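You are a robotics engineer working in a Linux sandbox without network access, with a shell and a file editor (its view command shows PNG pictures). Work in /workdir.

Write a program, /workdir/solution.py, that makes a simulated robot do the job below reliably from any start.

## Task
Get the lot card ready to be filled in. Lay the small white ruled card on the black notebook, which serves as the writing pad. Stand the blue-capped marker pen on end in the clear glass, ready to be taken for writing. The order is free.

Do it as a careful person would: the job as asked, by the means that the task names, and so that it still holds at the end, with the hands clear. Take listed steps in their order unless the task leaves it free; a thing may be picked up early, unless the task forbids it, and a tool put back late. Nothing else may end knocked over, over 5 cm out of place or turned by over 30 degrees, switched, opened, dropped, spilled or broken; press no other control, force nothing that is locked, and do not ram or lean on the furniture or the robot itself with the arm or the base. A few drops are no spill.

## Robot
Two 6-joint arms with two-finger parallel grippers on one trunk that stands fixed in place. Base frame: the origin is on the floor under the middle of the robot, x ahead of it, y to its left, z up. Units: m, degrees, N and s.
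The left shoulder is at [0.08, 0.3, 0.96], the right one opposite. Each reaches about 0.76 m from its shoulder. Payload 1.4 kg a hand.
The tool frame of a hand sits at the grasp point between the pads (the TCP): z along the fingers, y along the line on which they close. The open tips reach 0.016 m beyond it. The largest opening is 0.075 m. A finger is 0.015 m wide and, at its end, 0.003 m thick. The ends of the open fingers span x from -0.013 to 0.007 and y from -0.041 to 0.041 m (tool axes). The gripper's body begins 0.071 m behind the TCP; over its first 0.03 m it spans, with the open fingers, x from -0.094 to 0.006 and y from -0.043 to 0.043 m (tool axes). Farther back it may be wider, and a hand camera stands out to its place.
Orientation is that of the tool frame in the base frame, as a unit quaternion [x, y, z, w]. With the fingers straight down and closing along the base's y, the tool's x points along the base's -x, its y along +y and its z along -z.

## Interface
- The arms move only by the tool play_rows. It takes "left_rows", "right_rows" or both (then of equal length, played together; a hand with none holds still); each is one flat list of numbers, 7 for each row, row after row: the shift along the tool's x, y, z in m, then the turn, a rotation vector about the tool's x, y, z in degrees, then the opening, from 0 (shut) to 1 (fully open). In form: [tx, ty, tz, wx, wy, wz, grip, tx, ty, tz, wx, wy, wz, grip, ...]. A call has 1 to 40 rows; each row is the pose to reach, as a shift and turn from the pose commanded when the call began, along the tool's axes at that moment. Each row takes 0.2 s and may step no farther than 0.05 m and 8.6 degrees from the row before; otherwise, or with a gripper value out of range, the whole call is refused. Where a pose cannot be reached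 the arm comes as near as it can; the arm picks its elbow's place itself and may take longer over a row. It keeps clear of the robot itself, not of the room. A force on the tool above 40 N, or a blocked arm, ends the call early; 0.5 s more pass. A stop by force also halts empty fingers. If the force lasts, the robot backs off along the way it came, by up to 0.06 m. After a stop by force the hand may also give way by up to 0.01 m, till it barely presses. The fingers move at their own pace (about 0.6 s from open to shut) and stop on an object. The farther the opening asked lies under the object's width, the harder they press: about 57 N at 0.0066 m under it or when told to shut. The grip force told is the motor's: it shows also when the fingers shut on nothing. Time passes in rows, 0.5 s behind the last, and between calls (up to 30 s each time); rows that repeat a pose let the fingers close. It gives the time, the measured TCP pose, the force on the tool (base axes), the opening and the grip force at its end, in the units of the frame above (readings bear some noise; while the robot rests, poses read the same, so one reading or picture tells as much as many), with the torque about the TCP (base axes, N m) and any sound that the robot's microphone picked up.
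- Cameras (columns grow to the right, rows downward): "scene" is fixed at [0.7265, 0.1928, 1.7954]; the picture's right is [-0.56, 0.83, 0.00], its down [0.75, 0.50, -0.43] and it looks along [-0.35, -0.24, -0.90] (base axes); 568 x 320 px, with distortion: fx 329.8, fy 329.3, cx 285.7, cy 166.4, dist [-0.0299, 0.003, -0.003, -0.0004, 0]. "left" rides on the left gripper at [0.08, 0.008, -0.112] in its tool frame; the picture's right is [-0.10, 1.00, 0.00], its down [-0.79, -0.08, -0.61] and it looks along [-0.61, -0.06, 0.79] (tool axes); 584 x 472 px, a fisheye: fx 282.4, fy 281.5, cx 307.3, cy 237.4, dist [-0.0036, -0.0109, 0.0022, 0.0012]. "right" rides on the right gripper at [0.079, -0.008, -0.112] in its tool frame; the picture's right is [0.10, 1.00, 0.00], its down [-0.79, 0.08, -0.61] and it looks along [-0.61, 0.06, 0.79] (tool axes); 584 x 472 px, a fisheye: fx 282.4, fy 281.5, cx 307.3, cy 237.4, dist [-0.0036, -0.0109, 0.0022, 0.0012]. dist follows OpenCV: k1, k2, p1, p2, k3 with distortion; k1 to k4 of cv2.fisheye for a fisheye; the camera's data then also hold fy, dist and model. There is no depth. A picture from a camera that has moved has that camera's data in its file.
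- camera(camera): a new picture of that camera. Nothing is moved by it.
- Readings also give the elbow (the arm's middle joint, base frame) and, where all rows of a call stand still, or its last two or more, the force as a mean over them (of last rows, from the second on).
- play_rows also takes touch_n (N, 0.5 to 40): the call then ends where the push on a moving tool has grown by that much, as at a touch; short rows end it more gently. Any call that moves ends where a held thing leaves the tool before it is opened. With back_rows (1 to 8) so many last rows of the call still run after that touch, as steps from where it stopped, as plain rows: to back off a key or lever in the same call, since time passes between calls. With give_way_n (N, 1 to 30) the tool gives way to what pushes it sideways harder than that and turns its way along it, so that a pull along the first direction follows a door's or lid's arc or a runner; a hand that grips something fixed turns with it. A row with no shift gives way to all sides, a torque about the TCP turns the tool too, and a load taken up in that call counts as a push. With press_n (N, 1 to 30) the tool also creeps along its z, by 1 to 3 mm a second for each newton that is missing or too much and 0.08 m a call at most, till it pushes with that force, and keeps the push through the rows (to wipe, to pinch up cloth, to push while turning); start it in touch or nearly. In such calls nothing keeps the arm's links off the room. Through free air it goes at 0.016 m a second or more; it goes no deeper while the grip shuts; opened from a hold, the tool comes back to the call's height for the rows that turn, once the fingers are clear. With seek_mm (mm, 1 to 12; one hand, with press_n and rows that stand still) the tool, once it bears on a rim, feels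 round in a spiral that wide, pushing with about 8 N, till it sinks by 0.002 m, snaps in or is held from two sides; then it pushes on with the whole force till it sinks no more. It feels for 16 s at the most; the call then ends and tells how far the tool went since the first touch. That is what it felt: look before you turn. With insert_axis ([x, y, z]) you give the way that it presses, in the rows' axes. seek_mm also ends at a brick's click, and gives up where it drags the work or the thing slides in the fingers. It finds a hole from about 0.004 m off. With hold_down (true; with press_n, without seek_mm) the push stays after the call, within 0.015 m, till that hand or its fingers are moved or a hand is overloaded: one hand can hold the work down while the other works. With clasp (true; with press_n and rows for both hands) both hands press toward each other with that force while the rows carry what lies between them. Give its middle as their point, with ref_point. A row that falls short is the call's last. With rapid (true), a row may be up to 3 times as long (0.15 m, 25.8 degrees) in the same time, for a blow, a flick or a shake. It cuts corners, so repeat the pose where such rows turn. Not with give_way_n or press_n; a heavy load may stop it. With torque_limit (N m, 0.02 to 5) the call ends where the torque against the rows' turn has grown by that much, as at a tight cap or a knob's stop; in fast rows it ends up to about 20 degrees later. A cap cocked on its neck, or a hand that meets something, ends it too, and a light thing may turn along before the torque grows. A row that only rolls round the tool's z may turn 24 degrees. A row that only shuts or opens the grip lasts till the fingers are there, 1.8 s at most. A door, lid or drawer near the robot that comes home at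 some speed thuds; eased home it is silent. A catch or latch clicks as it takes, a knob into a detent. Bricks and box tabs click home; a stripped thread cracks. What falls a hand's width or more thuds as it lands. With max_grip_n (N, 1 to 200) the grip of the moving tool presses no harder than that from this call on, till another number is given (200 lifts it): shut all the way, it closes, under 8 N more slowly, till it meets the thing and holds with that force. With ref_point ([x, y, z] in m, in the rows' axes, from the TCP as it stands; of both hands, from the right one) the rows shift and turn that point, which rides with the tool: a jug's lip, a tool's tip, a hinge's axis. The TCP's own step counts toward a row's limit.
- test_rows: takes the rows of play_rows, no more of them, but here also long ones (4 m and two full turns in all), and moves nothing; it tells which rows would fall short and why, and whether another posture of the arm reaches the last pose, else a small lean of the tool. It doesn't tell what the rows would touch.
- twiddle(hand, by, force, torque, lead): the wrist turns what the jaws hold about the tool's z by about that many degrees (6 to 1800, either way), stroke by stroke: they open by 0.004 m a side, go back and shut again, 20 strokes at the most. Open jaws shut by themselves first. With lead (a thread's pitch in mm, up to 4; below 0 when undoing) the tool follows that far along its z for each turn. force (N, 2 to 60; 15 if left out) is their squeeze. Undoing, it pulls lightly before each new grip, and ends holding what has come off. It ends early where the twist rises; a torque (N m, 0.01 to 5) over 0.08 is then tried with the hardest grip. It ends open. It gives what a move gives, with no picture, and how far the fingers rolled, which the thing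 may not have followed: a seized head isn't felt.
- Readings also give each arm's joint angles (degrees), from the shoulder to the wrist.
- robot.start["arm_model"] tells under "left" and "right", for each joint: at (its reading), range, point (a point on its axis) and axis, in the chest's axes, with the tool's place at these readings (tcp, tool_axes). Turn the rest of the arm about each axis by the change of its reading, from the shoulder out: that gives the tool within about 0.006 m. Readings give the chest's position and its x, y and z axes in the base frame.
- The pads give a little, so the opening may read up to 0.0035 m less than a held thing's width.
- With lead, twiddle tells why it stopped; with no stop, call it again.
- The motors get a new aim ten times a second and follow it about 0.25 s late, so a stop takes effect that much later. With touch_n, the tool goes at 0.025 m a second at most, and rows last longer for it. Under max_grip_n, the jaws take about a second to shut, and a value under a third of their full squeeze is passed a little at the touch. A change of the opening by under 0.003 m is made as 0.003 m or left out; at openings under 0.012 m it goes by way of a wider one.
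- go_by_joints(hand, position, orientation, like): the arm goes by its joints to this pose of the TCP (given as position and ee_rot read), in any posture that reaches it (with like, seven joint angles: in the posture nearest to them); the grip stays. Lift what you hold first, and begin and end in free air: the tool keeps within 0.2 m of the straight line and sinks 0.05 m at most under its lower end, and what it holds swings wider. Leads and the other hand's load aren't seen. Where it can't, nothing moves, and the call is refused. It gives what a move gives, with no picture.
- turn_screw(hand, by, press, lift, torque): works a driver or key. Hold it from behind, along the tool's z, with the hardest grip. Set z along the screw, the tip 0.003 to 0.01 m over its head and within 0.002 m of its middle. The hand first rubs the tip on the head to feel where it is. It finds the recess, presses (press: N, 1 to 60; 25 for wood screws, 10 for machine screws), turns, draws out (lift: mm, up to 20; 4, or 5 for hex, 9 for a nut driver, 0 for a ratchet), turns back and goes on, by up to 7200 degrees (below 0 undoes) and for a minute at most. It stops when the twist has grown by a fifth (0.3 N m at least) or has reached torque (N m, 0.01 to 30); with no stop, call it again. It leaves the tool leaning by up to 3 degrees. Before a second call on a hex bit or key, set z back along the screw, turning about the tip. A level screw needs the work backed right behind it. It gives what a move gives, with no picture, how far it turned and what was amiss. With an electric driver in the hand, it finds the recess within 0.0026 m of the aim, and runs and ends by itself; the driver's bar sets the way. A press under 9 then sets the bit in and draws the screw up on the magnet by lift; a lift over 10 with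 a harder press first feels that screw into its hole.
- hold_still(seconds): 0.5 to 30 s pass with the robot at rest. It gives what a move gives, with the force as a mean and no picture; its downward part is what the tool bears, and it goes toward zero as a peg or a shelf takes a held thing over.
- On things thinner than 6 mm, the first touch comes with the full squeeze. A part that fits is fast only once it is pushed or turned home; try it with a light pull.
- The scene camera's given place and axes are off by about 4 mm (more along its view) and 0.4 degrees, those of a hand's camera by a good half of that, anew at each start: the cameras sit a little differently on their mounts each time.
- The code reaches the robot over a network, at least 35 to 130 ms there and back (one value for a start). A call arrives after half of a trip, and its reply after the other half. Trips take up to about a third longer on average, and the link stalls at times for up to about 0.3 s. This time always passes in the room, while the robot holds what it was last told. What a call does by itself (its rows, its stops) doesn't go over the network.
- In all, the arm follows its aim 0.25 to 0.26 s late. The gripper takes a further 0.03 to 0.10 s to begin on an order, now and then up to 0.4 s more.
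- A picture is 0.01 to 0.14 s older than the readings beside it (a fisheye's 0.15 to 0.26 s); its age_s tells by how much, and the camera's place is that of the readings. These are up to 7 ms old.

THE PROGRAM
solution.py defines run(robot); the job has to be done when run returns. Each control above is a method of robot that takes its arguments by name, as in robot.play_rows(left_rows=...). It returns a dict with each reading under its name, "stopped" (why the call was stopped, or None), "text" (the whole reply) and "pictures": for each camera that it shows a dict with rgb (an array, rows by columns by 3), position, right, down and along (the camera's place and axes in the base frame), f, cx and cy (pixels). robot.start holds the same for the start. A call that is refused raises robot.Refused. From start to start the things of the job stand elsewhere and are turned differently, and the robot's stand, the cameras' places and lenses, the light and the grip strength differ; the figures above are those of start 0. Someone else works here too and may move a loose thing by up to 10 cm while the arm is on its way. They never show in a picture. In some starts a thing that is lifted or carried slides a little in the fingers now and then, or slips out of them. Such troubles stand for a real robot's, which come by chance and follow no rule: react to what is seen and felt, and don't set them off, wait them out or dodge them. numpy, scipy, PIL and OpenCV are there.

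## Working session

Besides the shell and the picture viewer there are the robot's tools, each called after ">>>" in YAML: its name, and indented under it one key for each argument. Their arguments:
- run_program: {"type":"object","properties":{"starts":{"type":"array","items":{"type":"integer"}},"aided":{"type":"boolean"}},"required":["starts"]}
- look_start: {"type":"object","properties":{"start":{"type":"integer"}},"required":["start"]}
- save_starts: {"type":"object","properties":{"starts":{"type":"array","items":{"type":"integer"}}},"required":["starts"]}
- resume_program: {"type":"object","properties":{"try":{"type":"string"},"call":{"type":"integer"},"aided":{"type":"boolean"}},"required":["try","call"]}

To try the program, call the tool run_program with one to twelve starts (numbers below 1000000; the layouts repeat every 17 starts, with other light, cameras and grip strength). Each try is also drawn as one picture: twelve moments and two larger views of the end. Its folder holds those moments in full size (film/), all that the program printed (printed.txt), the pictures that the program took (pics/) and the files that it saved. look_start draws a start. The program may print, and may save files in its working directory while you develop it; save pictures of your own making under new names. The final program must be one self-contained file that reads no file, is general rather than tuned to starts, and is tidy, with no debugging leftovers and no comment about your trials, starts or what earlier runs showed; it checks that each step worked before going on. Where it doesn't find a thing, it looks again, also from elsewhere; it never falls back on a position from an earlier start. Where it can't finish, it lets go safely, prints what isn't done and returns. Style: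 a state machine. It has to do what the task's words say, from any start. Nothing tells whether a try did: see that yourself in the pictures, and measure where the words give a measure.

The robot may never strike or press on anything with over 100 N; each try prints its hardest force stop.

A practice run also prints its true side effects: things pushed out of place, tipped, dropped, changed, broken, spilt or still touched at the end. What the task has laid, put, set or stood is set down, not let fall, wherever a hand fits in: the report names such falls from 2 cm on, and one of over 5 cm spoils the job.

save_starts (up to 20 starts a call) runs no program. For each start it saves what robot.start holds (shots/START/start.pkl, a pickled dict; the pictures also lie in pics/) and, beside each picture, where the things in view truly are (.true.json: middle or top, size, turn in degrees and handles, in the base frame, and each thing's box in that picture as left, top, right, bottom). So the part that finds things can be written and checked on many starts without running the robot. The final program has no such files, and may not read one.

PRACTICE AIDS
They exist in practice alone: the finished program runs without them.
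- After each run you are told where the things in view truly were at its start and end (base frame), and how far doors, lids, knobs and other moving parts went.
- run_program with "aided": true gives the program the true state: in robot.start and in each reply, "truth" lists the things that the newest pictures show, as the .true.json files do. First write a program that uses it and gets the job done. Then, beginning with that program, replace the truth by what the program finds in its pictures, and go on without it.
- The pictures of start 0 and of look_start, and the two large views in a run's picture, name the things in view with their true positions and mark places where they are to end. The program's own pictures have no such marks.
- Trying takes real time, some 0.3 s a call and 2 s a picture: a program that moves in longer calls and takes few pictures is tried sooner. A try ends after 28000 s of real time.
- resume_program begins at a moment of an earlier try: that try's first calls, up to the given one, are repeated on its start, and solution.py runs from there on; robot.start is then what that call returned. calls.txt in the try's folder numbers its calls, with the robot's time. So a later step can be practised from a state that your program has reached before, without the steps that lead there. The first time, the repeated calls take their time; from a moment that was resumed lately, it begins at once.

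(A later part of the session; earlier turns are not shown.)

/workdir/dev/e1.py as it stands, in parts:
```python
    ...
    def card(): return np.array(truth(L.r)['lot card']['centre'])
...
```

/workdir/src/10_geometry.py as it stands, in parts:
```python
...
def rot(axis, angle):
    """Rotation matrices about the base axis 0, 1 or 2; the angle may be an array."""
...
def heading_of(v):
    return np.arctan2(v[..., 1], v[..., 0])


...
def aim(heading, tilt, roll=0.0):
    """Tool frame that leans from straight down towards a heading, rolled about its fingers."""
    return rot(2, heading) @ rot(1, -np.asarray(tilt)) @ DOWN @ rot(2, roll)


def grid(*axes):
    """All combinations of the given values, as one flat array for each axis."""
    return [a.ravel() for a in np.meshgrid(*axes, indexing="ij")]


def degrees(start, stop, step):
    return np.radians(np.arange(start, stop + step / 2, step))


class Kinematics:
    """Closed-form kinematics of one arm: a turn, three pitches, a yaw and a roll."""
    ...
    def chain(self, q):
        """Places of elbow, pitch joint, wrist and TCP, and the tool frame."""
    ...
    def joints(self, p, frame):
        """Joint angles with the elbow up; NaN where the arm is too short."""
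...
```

>>> run_program:
  starts: [1,2]

```text
start 1: the program ran to its end; ended at 78 s after 50 calls; force stops 0; side effects: none; picture: runs/007_start1/film.png
truly, at the start (base frame, m): lot card middle [0.483, 0.039, 0.783], turned -90.0 degrees; notebook middle [0.532, 0.235, 0.788], turned 63.0 degrees; marker pen middle [0.522, -0.194, 0.791], turned 140.0 degrees; tumbler middle [0.642, -0.141, 0.828], turned -91.0 degrees; paper offcut middle [0.763, 0.318, 0.787], turned -89.0 degrees; paper offcut middle [0.752, 0.373, 0.785], turned -90.0 degrees; paper offcut middle [0.773, 0.38, 0.787], turned -90.0 degrees; long paper trimming middle [0.786, 0.36, 0.792], its own corners [[0.718, 0.416, 0.79], [0.75, 0.37, 0.796], [0.86, 0.31, 0.785], [0.729, 0.425, 0.789]], 100% lying open; paper offcut middle [0.796, 0.295, 0.785], turned -86.0 degrees; paper offcut middle [0.77, 0.416, 0.809], turned -99.0 degrees; paper offcut middle [0.801, 0.337, 0.787], turned -90.0 degrees; paper offcut middle [0.784, 0.374, 0.789], turned -89.0 degrees; paper offcut middle [0.766, 0.429, 0.784], turned -90.0 degrees; large carrier bag middle [0.575, -0.657, 0.782], its own corners [[0.455, -0.5, 0.782], [0.455, -0.82, 0.782], [0.695, -0.82, 0.782], [0.695, -0.5, 0.784]], 100% lying open
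truly, at the end (base frame, m): lot card middle [0.483, 0.039, 0.783], turned -90.0 degrees; notebook middle [0.532, 0.235, 0.788], turned 63.0 degrees; marker pen middle [0.522, -0.194, 0.791], turned 140.0 degrees; tumbler middle [0.642, -0.141, 0.828], turned -91.0 degrees; large carrier bag middle [0.575, -0.657, 0.782], its own corners [[0.455, -0.5, 0.782], [0.455, -0.82, 0.782], [0.695, -0.82, 0.782], [0.695, -0.5, 0.784]], 100% lying open
 ]
left wait lag [-0.16 -1.03  0.36 -0.43 -0.6  -0.5 ]
left + fast lag [ 0.24  1.07 -1.04  0.97  0.3   0.3 ]
 left t 24.7 goto [0.45 0.1  0.93] err mm [ 1.2 -0.4 -4.4] rot [-0.   0.7  0.1] F [ 5.3 -3.  -2.7] dq [-0.1  0.7 -0.4  0.3 -0.2  0.4]
[ 36.  11. 148. -49.  98. -87.]
left + lag [ 0.12  0.53 -0.56  0.35  0.23  0.06]
left +.5 lag [ 0.22  0.33 -0.66  0.35  0.43  0.36]
left +.2 lag [ 0.12  0.53 -0.36 -0.15  0.13  0.26]
left - fast lag [-0.48 -0.77  0.34 -0.25 -0.77 -0.14]
left - lag [-0.38 -0.57  0.34 -0.15 -0.57 -0.64]
left wait lag [-0.38 -0.57  0.34 -0.15 -0.47 -0.64]
left + fast lag [ 0.02  0.43 -0.76  0.85  0.23  0.26]
 left t 38.9 goto [0.32 0.5  0.98] err mm [-0.5 -0.2 -5.8] rot [-0.1  0.8 -0.2] F [-0.4 -0.4 -2.2] dq [ 0.2  0.5  0.6 -0.5  0.3 -0.1]
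 right t 40.0 goto [ 0.42 -0.25  0.95] err mm [ 0.4 -1.9 -2.3] rot [-0.1  0.5 -0.2] F [ 2.9 -1.5  0.6] dq [-0.3  0.5 -0.2  0.3  0.  -0.1]
[ 8. 11. 99. 50. 90.  0.]
right + lag [ 0.3   0.68 -0.72  0.45  0.49  0.31]
right +.5 lag [ 0.4   0.58 -0.52  0.25  0.49  0.21]
right +.2 lag [ 0.4   0.38 -0.32  0.05  0.69  0.41]
right - fast lag [-0.3  -0.72  0.38 -0.25 -0.61 -0.49]
right - lag [-0.3  -0.52  0.28 -0.15 -0.31 -0.49]
right wait lag [-0.3  -0.52  0.28 -0.15 -0.31 -0.49]
right + fast lag [ 0.1   0.68 -0.52  0.35  0.19  0.31]
 right t 50.9 goto [ 0.58 -0.1   0.93] err mm [-1.1 -2.   4.2] rot [ 0.1  0.2 -0.3] F [3.3 1.3 0.7] dq [-0.1 -0.4 -0.4  1.   0.   0.2]
[21. 39. 70. 31. 90.  0.]
right + lag [ 0.23  0.38  0.14 -0.21  0.5   0.11]
right +.5 lag [ 0.23  0.88 -0.36  0.39  0.5   0.01]
right +.2 lag [ 0.23  1.08 -0.56  0.59  0.6   0.11]
right - fast lag [-0.17 -1.22  0.34 -0.61 -0.2  -0.39]
right - lag [-0.17 -1.32  0.84 -0.81 -0.3  -0.39]
right wait lag [-0.17 -1.32  0.84 -0.81 -0.4  -0.39]
right + fast lag [ 0.33  0.78 -0.26  0.19  0.2   0.31]
 right t 63.5 goto [ 0.45 -0.1   0.93] err mm [ 2.2 -0.5 -3. ] rot [-0.1  0.8 -0.1] F [ 4.4  1.5 -1.2] dq [-0.3  0.4 -0.7  1.  -0.3  0.3]
[ 36.  11. 148. -48.  98. -87.]
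right + lag [ 0.22  0.72 -0.49  0.21  0.33  0.17]
right +.5 lag [ 0.22  0.12 -0.39  0.51  0.13  0.07]
right +.2 lag [ 0.32  0.22 -0.59  0.41  0.33  0.27]
right - fast lag [-0.08 -0.38  0.11 -0.19 -0.17 -0.43]
right - lag [-0.28 -0.28  0.41 -0.59 -0.47 -0.53]
right wait lag [-0.28 -0.28  0.41 -0.59 -0.47 -0.53]
right + fast lag [ 0.42  0.42 -0.69  0.61  0.63  0.27]
 right t 77.6 goto [ 0.32 -0.5   0.98] err mm [-1.9  0.7 -4.7] rot [0.2 0.9 0.4] F [-1.4  2.8 -1.9] dq [ 0.1  0.3  0.6 -0.1  0.2 -0.3]

start 2: the program ran to its end; ended at 78 s after 50 calls; force stops 0; side effects: none; picture: runs/007_start2/film.png
truly, at the start (base frame, m): lot card middle [0.56, 0.13, 0.783], turned 168.0 degrees; notebook middle [0.552, 0.385, 0.788], turned -153.0 degrees; marker pen middle [0.559, -0.2, 0.791], turned -39.0 degrees; tumbler middle [0.56, -0.365, 0.828], turned -72.0 degrees; paper offcut middle [0.763, 0.318, 0.787], turned -89.0 degrees; paper offcut middle [0.752, 0.373, 0.785], turned -90.0 degrees; paper offcut middle [0.773, 0.38, 0.787], turned -90.0 degrees; long paper trimming middle [0.786, 0.36, 0.792], its own corners [[0.718, 0.416, 0.79], [0.75, 0.37, 0.796], [0.86, 0.31, 0.785], [0.729, 0.425, 0.789]], 100% lying open; paper offcut middle [0.796, 0.295, 0.785], turned -86.0 degrees; paper offcut middle [0.77, 0.416, 0.809], turned -99.0 degrees; paper offcut middle [0.801, 0.337, 0.787], turned -90.0 degrees; paper offcut middle [0.784, 0.374, 0.789], turned -89.0 degrees; paper offcut middle [0.766, 0.429, 0.784], turned -90.0 degrees; large carrier bag middle [0.575, -0.657, 0.782], its own corners [[0.455, -0.5, 0.782], [0.455, -0.82, 0.782], [0.695, -0.82, 0.782], [0.695, -0.5, 0.784]], 100% lying open
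truly, at the end (base frame, m): lot card middle [0.56, 0.13, 0.783], turned 168.0 degrees; notebook middle [0.552, 0.385, 0.788], turned -153.0 degrees; marker pen middle [0.559, -0.2, 0.791], turned -39.0 degrees; tumbler middle [0.58, -0.301, 0.828], turned -73.0 degrees; large carrier bag middle [0.575, -0.657, 0.782], its own corners [[0.455, -0.5, 0.782], [0.455, -0.82, 0.782], [0.695, -0.82, 0.782], [0.695, -0.5, 0.784]], 100% lying open; kitchen scale tare button middle [0.494, 0.785, 0.801], slid to -0.0 (shut 0.0, open 0.002)
truly, parts that move: kitchen scale tare button slides from 0 (shut) to 2 (open) mm: -0 at the start, -0 to -0 on the way, -0 at the end
 ]
left wait lag [-0.18 -0.75  0.21 -0.26 -0.3  -0.1 ]
left + fast lag [ 0.42  0.65 -0.09  0.24  0.3   0.3 ]
 left t 24.7 goto [0.45 0.1  0.93] err mm [ 2.9  0.4 -6.2] rot [ 0.2  0.6 -0. ] F [ 4.2 -1.6 -2.9] dq [-0.5  1.4 -0.5 -0.4 -0.6 -0. ]
[ 36.  11. 148. -49.  98. -87.]
left + lag [ 0.19  0.33 -0.52  0.61  0.11  0.35]
left +.5 lag [ 0.09  0.23 -0.42  0.51  0.01  0.35]
left +.2 lag [ 0.09  0.23 -0.62  0.71  0.21  0.45]
left - fast lag [-0.01 -0.87  0.28  0.01  0.01 -0.05]
left - lag [-0.31 -0.67  0.18 -0.09 -0.29 -0.25]
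left wait lag [-0.21 -0.67  0.18 -0.09 -0.29 -0.25]
left + fast lag [ 0.19  0.33 -0.42  0.61  0.01  0.15]
 left t 38.8 goto [0.32 0.5  0.98] err mm [-0.7 -0.6 -4.2] rot [ 0.1  0.6 -0.1] F [-2.9 -2.9 -3.3] dq [ 0.2  0.2  0.6 -0.2  0.4  0. ]
 right t 40.0 goto [ 0.42 -0.25  0.95] err mm [ 2.  -2.6 -2.2] rot [-0.   0.4 -0.1] F [4.9 0.1 2.5] dq [-0.5  0.8 -0.5  0.1 -0.3 -0.3]
[ 8. 11. 99. 50. 90. -0.]
right + lag [ 0.11  0.24 -0.26  0.31  0.49  0.09]
right +.5 lag [ 0.21  0.44 -0.66  0.61  0.29  0.49]
right +.2 lag [ 0.31  0.54 -0.76  0.61  0.39  0.39]
right - fast lag [-0.09 -0.76  0.34  0.01 -0.31 -0.31]
right - lag [-0.19 -0.76  0.64 -0.59 -0.31 -0.31]
right wait lag [-0.19 -0.76  0.64 -0.59 -0.31 -0.31]
right + fast lag [ 0.51  0.54 -0.46  0.11  0.49  0.79]
 right t 50.9 goto [ 0.58 -0.1   0.93] err mm [ 0.2 -3.7  2.1] rot [ 0.   0.4 -0.2] F [-9.3 -4.  -2.4] dq [-0.4 -0.  -0.8  1.2 -0.3 -0.1]
[21. 39. 70. 31. 90. -0.]
right + lag [ 0.34  0.96 -0.8   0.44  0.39  0.4 ]
right +.5 lag [ 0.34  0.96 -1.1   0.74  0.29  0.4 ]
right +.2 lag [ 0.34  1.16 -1.3   0.94  0.39  0.4 ]
right - fast lag [-0.16 -0.54 -0.6   0.14 -0.31 -0.2 ]
right - lag [-0.16 -0.84  0.4  -0.46 -0.31 -0.2 ]
right wait lag [-0.16 -0.84  0.4  -0.46 -0.31 -0.2 ]
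right + fast lag [ 0.44  1.16 -0.7   0.24  0.49  0.5 ]
 right t 63.4 goto [ 0.45 -0.1   0.93] err mm [ 3.   0.6 -4.5] rot [ 0.2  0.6 -0.1] F [ 4.7  4.1 -3. ] dq [-0.3  1.1 -0.7 -0.  -0.3  0.5]
[ 36.  11. 148. -49.  98. -87.]
right + lag [ 0.21  0.22 -0.64  0.73  0.31  0.25]
right +.5 lag [ 0.21  0.42 -0.44  0.53  0.21  0.05]
right +.2 lag [ 0.21  0.52 -0.54  0.63  0.31  0.25]
right - fast lag [-0.29 -0.58  0.36 -0.67 -0.19 -0.35]
right - lag [-0.39 -0.38  0.46 -0.77 -0.59 -0.55]
right wait lag [-0.39 -0.38  0.46 -0.77 -0.59 -0.55]
right + fast lag [ 0.11  0.32 -0.34  0.23  0.11  0.35]
 right t 77.6 goto [ 0.32 -0.5   0.98] err mm [-1.2  1.2 -6.8] rot [0.4 0.8 0.4] F [-1.7  2.  -3.8] dq [ 0.1  0.6  0.9 -0.4  0.1 -0.3]
```

```bash
cd /workdir; for r in $(ls -d runs/* | tail -2); do grep -v goto $r/printed.txt | cut -c1-100 > /tmp/$(basename $r).txt; done; paste /tmp/00*_start1.txt /tmp/00*_start2.txt | column -t -s$'\t'
```

```text
bash: column: command not found
```

```bash
cd /workdir; cat > src/00_head.py <<'EOF'
"""Stand the marker in the glass and lay the lot card on the notebook.

The job is a state machine (class Job). Lengths are in metres, angles in radians,
places in the base frame.
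"""
from dataclasses import dataclass, replace

import cv2
import numpy as np
from scipy.ndimage import gaussian_filter1d, map_coordinates
from scipy.optimize import least_squares
from scipy.spatial.transform import Rotation

# Sizes of the things.
CARD = np.array([0.127, 0.076])
CARD_THICKNESS = 0.0015
BOOK = np.array([0.210, 0.152])
BOOK_THICKNESS = 0.013
MARKER_LENGTH = 0.135
MARKER_RADIUS = 0.009
CAP_LENGTH = 0.046
GLASS_RADIUS = 0.039
GLASS_HEIGHT = 0.092
GLASS_FLOOR = 0.010
BENCH_HEIGHT_GUESS = 0.78               # only for the first look; the height is then measured

# The gripper, in its tool frame.
MAX_OPENING = 0.075
TIP = 0.016
CAMERA_PLACE = np.array([0.08, 0.0, -0.112])
CLEAR_VIEW = np.array([-0.24, 0.0, 0.97])   # line of sight that the fingers do not hide


class StepFailed(Exception):
    """A step did not work; the job looks at the bench again and goes on from what it sees."""


EOF
cat > src/20_world.py <<'EOF'


# ---------------------------------------------------------------- the bench

@dataclass
class Thing:
    """Middle and heading of a thing; a marker's heading points to its cap."""
    middle: np.ndarray
    heading: float = 0.0

    def corners(self, size):
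        signs = np.array([[1, 1], [-1, 1], [-1, -1], [1, -1]])
        return self.middle + np.c_[signs * size / 2, np.zeros(4)] @ rot(2, self.heading).T

    def outside(self, points, size):
        """Level distance of points from the thing's rectangle, below zero inside it."""
        gap = np.abs(((points - self.middle) @ rot(2, self.heading))[..., :2]) - size / 2
        return np.linalg.norm(np.maximum(gap, 0), axis=-1) + np.minimum(gap.max(-1), 0)


def level_distance(a, b):
    return np.linalg.norm((a - b)[..., :2], axis=-1)


def box_distance(level, height):
    """Distance from a solid, given how far a point lies beside it and above it."""
    return np.hypot(np.maximum(level, 0), np.maximum(height, 0)) + np.minimum(np.maximum(level, height), 0)


@dataclass
class Bench:
    """What is known of the bench and of the things on it."""
    top: float = BENCH_HEIGHT_GUESS
    edge: tuple = (0.0, 0.0)            # the front edge: x = edge[0] + edge[1] * y
    card: Thing = None
    book: Thing = None
    marker: Thing = None                # while it lies on the bench
    glass: Thing = None                 # the middle of its rim
    marker_stands: bool = False

    CLUTTER_DEPTH = 0.29
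    CLUTTER_HEIGHT = 0.06

    def depth(self, points):
        """How far points lie behind the front edge."""
        return points[..., 0] - self.edge[0] - self.edge[1] * points[..., 1]

    def distance(self, points):
        """Distance of points from the bench, the things on it and the robot's own trunk."""
        height, depth = points[..., 2] - self.top, self.depth(points)
        gaps = [box_distance(-depth, height),
                box_distance(points[..., 0] - 0.13, points[..., 2] - 0.93)]
        if self.book is not None:
            gaps.append(box_distance(self.book.outside(points, BOOK), height - BOOK_THICKNESS))
        if self.marker is not None:
            size = np.array([MARKER_LENGTH, 2 * MARKER_RADIUS])
            gaps.append(box_distance(self.marker.outside(points, size), height - 2 * MARKER_RADIUS))
        if self.glass is not None:
            aside = level_distance(points, self.glass.middle) - GLASS_RADIUS
            gaps.append(box_distance(aside, height - GLASS_HEIGHT))
            if self.marker_stands:
                gaps.append(box_distance(aside - 0.02, height - GLASS_FLOOR - MARKER_LENGTH))
        return np.min(gaps, 0)
EOF
cat > src/30_hand.py <<'EOF'


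# ---------------------------------------------------------------- moving a hand

class Hand:
    """One arm. Joint angles and poses are true ones: the readings plus the calibrated offsets."""

    FRICTION = np.radians([0.22, 0.6, 0.45, 0.3, 0.3, 0.25])    # by which each joint trails its aim
    PARKED = np.radians([-55, 12, 98, 52, 90, 0])
    BODY = np.array([[x, y, z, 0.004] for x in (-0.09, -0.044, 0.002) for y in (-0.041, 0, 0.041)
                     for z in (-0.075, -0.097)]
                    + [[-0.044, 0, -0.13, 0.035], [*CAMERA_PLACE, 0.022], [0.03, 0, -0.12, 0.015]])

    def __init__(self, robot, side):
        self.robot, self.side = robot, side
        self.kin = Kinematics(robot.start, side)
        self.offset = np.zeros(6)
        self.load = np.zeros((0, 4))    # spheres that stand for what is held, in the tool frame
        self.take_readings(robot.start)
        self.command = self.reading.copy()
        self.opening = min(self.width, MAX_OPENING)

    def take_readings(self, reply):
        self.reading = np.radians(reply[f"{self.side}_joint angles"])[Kinematics.JOINTS]
        self.width = reply[f"{self.side}_grip_width"]
        self.force = np.array(reply[f"{self.side}_ft_force"])

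    @property
    def q(self):
        return self.reading + self.offset

    @property
    def pose(self):
        return self.kin.pose(self.q)

    def radial(self, p):
        return heading_of(p - self.kin.base)

    def clearance(self, q, bench, opening=None):
        """Least gap between the hand and the bench; with an opening, fingers and load count too."""
        _, knuckle, wrist, p, frame = self.kin.chain(q)
        spheres = self.BODY
        if opening is not None:
            fingers = [[x, s * (opening / 2 + y), z, r] for s in (1, -1) for x, y, z, r in
                       ((-0.003, 0, 0.008, 0.008), (-0.012, 0.003, -0.025, 0.012), (-0.02, 0.01, -0.058, 0.014))]
            spheres = np.vstack([spheres, fingers, self.load])
        points = p[..., None, :] + spheres[:, :3] @ np.swapaxes(frame, -1, -2)
        gap = (bench.distance(points) - spheres[:, 3]).min(-1)
        return np.nan_to_num(np.minimum(gap, bench.distance(np.stack([knuckle, wrist])).min(0) - 0.045), nan=-1.0)

    def strain(self, q):
        """Cost of postures near a joint limit or with the arm nearly straight."""
        margin = np.minimum(self.kin.margin(q), np.degrees(np.nan_to_num(q[..., 2])) - 22)
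        return np.where(margin > 4, (np.maximum(22 - margin, 0) / 12) ** 2, np.inf)

    def play(self, path, opening=None, lead=True, **options):
        """Run through joint postures, one row each. Returns why the call was stopped, or None."""
        path = np.asarray(path) - self.offset
        if lead:
            path = path + self.leads(path)
        openings = np.broadcast_to(self.opening if opening is None else opening, len(path))
        path, openings = self.split_long_steps(path, openings)
        for first in range(0, len(path), 40):
            part, grips = path[first:first + 40], openings[first:first + 40]
            (p0, frame0), (p, frame) = self.kin.pose(self.command), self.kin.pose(part)
            turns = Rotation.from_matrix(frame0.T @ frame).as_rotvec(degrees=True)
            rows = np.c_[(p - p0) @ frame0, turns, np.clip(grips / MAX_OPENING, 0, 1)]
            reply = self.robot.play_rows(**{f"{self.side}_rows": rows.ravel().tolist()}, **options)
            self.take_readings(reply)
            self.command, self.opening = part[-1], float(grips[-1])
            TRACE(self, reply)
            if reply["stopped"] or "short" in reply["text"]:
                self.command = self.reading.copy()
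                return reply["stopped"] or "the arm fell short"
        return None

    def leads(self, path):
        """How far the aim must lie ahead of each posture to make up for the joints' friction."""
        steps = np.diff(np.vstack([self.reading, path]), axis=0)
        lead = np.clip(self.command - self.reading, -self.FRICTION, self.FRICTION)
        leads = []
        for step in steps:
            lead = np.clip(lead + 4 * step, -self.FRICTION, self.FRICTION)
            leads.append(lead)
        return np.array(leads)

    def split_long_steps(self, path, openings):
        starts = np.vstack([self.command, path[:-1]])
        (p0, frame0), (p, frame) = self.kin.pose(starts), self.kin.pose(path)
        turns = Rotation.from_matrix(np.swapaxes(frame0, 1, 2) @ frame).magnitude()
        counts = np.maximum(np.linalg.norm(p - p0, axis=1) / 0.046, turns / np.radians(8)).astype(int) + 1
        parts = [np.linspace(a, b, n + 1)[1:] for a, b, n in zip(starts, path, counts)]
        return np.vstack(parts), np.repeat(openings, counts)

    def move(self, path, opening=None, **options):
        stopped = self.play(path, opening, **options)
        if stopped:
            raise StepFailed(f"{self.side} hand: {stopped}")

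    def paced(self, path, step):
        """Resample a fine path into rows of at most this length that begin and end gently."""
        p, frame = self.kin.pose(path)
        turns = Rotation.from_matrix(np.swapaxes(frame[:-1], 1, 2) @ frame[1:]).magnitude()
        lengths = np.maximum(np.linalg.norm(np.diff(p, axis=0), axis=1) / step, turns / np.radians(7))
        way = np.r_[0, np.cumsum(lengths + 1e-9)]
        count = int(way[-1]) + 2
        pace = np.minimum(np.minimum(np.arange(1, count + 1), np.arange(count, 0, -1)), 2)
        marks = np.cumsum(pace) / pace.sum() * way[-1]
        return np.stack([np.interp(marks, way, joint) for joint in path.T], 1)

    def straight(self, p, frame=None, step=0.02, start=None):
        """Rows that take the TCP on a straight line to a pose."""
        p0, frame0 = self.pose if start is None else start
        t = np.linspace(0, 1, 25)[:, None]
        swing = Rotation.from_matrix((frame0 if frame is None else frame) @ frame0.T).as_rotvec()
        path = self.kin.joints(p0 + t * (p - p0), Rotation.from_rotvec(t * swing).as_matrix() @ frame0)
        if (self.kin.margin(path - self.offset)[1:] < 1).any():
            raise StepFailed(f"{self.side} hand: a straight move leaves the arm's reach")
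        return self.paced(path, step)

    def travel(self, goal, bench, opening=None, step=0.04, gap=0.035):
        """Go to a posture by the joints, arching over whatever is in the way."""
        t = np.linspace(0, 1, 61)[:, None]
        wide = max(self.opening, opening or 0)
        ends = self.clearance(np.array([self.q, goal]), bench, wide)
        needed = np.minimum(gap, np.minimum(ends[0] + 0.1 * t[:, 0], ends[1] + 0.1 * (1 - t[:, 0])) - 0.004)
        for lift in np.radians([0, 4, 8, 12, 17, 23, 30, 40]):
            ramp = min(0.25, lift)
            across = np.clip((t - ramp / 2) / (1 - ramp), 0, 1)
            path = self.q + across * (goal - self.q)
            path[:, 1:2] -= lift * np.sin(np.pi / 2 * np.minimum(np.minimum(t, 1 - t) / 0.25, 1))
            if (self.clearance(path, bench, wide) >= needed).all():
                return self.move(self.paced(path, step), opening)
        raise StepFailed(f"{self.side} hand: no clear way")

    def settle(self, goal, tolerance=0.002, tries=4):
        """Nudge each joint through its friction until the TCP is where the posture puts it."""
        for _ in range(tries):
            if np.linalg.norm(self.pose[0] - self.kin.pose(goal)[0]) < tolerance:
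                return
            error, lag = goal - self.q, self.command - self.reading
            way = np.sign(error)
            lag = np.where(np.abs(error) > np.radians(0.07), way * np.clip(way * lag, 0.7 * self.FRICTION, 2.5 * self.FRICTION), lag)
            self.move([goal + lag], lead=False)

    def grip(self, opening, rows=1, **options):
        return self.play([self.command + self.offset] * rows, opening, lead=False, **options)

    def park(self, bench):
        goal = self.PARKED + self.offset
        if np.abs(goal - self.q).max() > np.radians(3):
            self.travel(goal, bench)

    def viewpoint(self, target, bench, tilt=0.6, roll=0.0, swing=0.0, distance=0.24):
        """The posture nearest to the wished one from which the camera has a point in clear view."""
        d_swing, d_tilt, d_roll, d_far = grid(degrees(-30, 30, 10), degrees(-20, 30, 10), degrees(-30, 30, 15),
                                              [0, 0.03, 0.06, 0.1, 0.15])
        frame = aim(self.radial(target) + swing + d_swing, tilt + d_tilt, roll + d_roll)
        p = target - (frame @ CLEAR_VIEW) * (distance + d_far)[:, None] - frame @ CAMERA_PLACE
        q = self.kin.joints(p, frame)
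        cost = self.strain(q) + 6 * (d_swing ** 2 + d_tilt ** 2 + d_roll ** 2) + 15 * d_far
        cost[self.clearance(q, bench, MAX_OPENING) < 0.035] = np.inf
        if not np.isfinite(cost.min()):
            raise StepFailed(f"{self.side} hand: no place to look from")
        return q[cost.argmin()]
EOF
cat > dev/trace.py <<'EOF'
import pickle
np.set_printoptions(precision=4,suppress=True,linewidth=200)
LOG=[]
WATCH=[]
VERBOSE=[False]
def truth(r): return {o['name']:o for o in r.get('truth',[])}
LAST={}
def TRACE(h,r):
    LAST.update(truth(r))
    if VERBOSE[0]:
        p,R=h.pose; pc,_=h.kin.pose(h.command+h.offset)
        print('  ',h.side[0],r['time'],'p',p,'lag',((pc-p)*1000).round(1),'F',h.force,'w',h.width,[(LAST[n]['centre'],LAST[n]['yaw'],LAST[n]['tilt']) for n in WATCH if n in LAST])
    for l in r['text'].split('\n'):
        if not l.startswith(('time:','left_','right_','chest ','left joints allow','right joints allow')): print('   >>',r['time'],l)
def dump():
    for r in LOG:
        for p in r['pictures'].values(): p.pop('rgb',None)
    pickle.dump(LOG,open('log.pkl','wb'))
EOF
cat > dev/e3.py <<'EOF'
def run(robot):
    H={s:Hand(robot,s) for s in ('left','right')}
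    LOG.append(robot.start); T=truth(robot.start)
    def th(n,dz=0): return Thing(np.array(T[n]['centre'])+[0,0,dz],np.radians(T[n]['yaw']))
    def bench():
        b=th('notebook'); b.heading+=np.pi/2
        return Bench(.782,(.44,0),th('lot card'),b,th('marker pen'),th('tumbler',.046))
    def shot(c):
        r=robot.camera(camera=c); T.update(truth(r)); LOG.append(dict(r,cam=c,q=None if c=='scene' else H[c].reading.copy(),all=dict(T)))
    for h in H.values(): h.park(bench())
    shot('scene')
    for s,sg in (('left',1),('right',-1)):
        h=H[s]
        for tilt,roll,swing,dist in ((35,0,0,.26),(55,-70*sg,25*sg,.22),(25,-30*sg,-20*sg,.22),(45,60*sg,0,.22)):
            q=h.viewpoint(bench().card.middle,bench(),*np.radians([tilt,roll,swing]),dist)
            h.travel(q,bench()); shot(s); print(s,np.degrees(q).round(),h.pose[0])
        if s=='right':
            q=h.viewpoint(bench().marker.middle,bench(),.5,0,0,.22); h.travel(q,bench()); shot(s)
            q=h.viewpoint(bench().glass.middle,bench(),.5,0,0,.22); h.travel(q,bench()); shot(s)
        h.park(bench())
    shot('scene')
    dump()
EOF
cat src/00_head.py src/10_geometry.py src/20_world.py src/30_hand.py dev/trace.py dev/e3.py > solution.py; python3 -c "import solution"
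```

```text
(no output)
```

>>> run_program:
  starts: [20]
  aided: true

```text
start 20: the program ran to its end; ended at 47 s after 26 calls; force stops 0; side effects: none; picture: runs/008_start20/film.png
truly, at the start (base frame, m): lot card middle [0.588, 0.018, 0.783], turned 21.0 degrees; notebook middle [0.57, 0.29, 0.788], turned 174.0 degrees; marker pen middle [0.635, -0.192, 0.791], turned -78.0 degrees; tumbler middle [0.559, -0.382, 0.828], turned -100.0 degrees; paper offcut middle [0.763, 0.318, 0.787], turned -89.0 degrees; paper offcut middle [0.752, 0.373, 0.785], turned -90.0 degrees; paper offcut middle [0.773, 0.38, 0.787], turned -90.0 degrees; long paper trimming middle [0.786, 0.36, 0.792], its own corners [[0.718, 0.416, 0.79], [0.75, 0.37, 0.796], [0.86, 0.31, 0.785], [0.729, 0.425, 0.789]], 100% lying open; paper offcut middle [0.77, 0.416, 0.809], turned -99.0 degrees; paper offcut middle [0.796, 0.295, 0.785], turned -86.0 degrees; paper offcut middle [0.801, 0.337, 0.787], turned -90.0 degrees; paper offcut middle [0.784, 0.374, 0.789], turned -89.0 degrees; large carrier bag middle [0.575, -0.657, 0.782], its own corners [[0.455, -0.5, 0.782], [0.455, -0.82, 0.782], [0.695, -0.82, 0.782], [0.695, -0.5, 0.784]], 100% lying open; paper offcut middle [0.766, 0.429, 0.784], turned -90.0 degrees
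truly, at the end (base frame, m): lot card middle [0.588, 0.018, 0.783], turned 21.0 degrees; notebook middle [0.57, 0.29, 0.788], turned 174.0 degrees; marker pen middle [0.635, -0.192, 0.791], turned -78.0 degrees; tumbler middle [0.559, -0.382, 0.828], turned -100.0 degrees; kitchen scale tare button middle [0.494, 0.785, 0.801], slid to -0.0 (shut 0.0, open 0.002); large carrier bag middle [0.575, -0.657, 0.782], its own corners [[0.455, -0.5, 0.782], [0.455, -0.82, 0.782], [0.695, -0.82, 0.782], [0.695, -0.5, 0.784]], 100% lying open; kitchen scale middle [0.58, 0.84, 0.791], turned -90.0 degrees
truly, parts that move: kitchen scale tare button slides from 0 (shut) to 2 (open) mm: -0 at the start, -0 to -0 on the way, -0 at the end
left [28. 38. 75. 32. 90. -0.] [0.531  0.0447 0.9096]
left [ 30.  31. 107.   0. 109.  90.] [0.5247 0.0478 0.8587]
left [21. 52. 57. 39. 75.  7.] [0.5721 0.0559 0.8816]
left [ 36.  34. 100.   1.  96. -54.] [0.5218 0.0276 0.8623]
right [31. 42. 67. 35. 90.  0.] [ 0.5287 -0.0144  0.9072]
right [ 33.  34. 101.   2. 108.  89.] [ 0.5239 -0.0141  0.8571]
right [24. 58. 45. 45. 75.  7.] [ 0.5739 -0.0202  0.8799]
right [ 39.  38.  94.   3.  95. -54.] [0.5204 0.0065 0.8603]
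```

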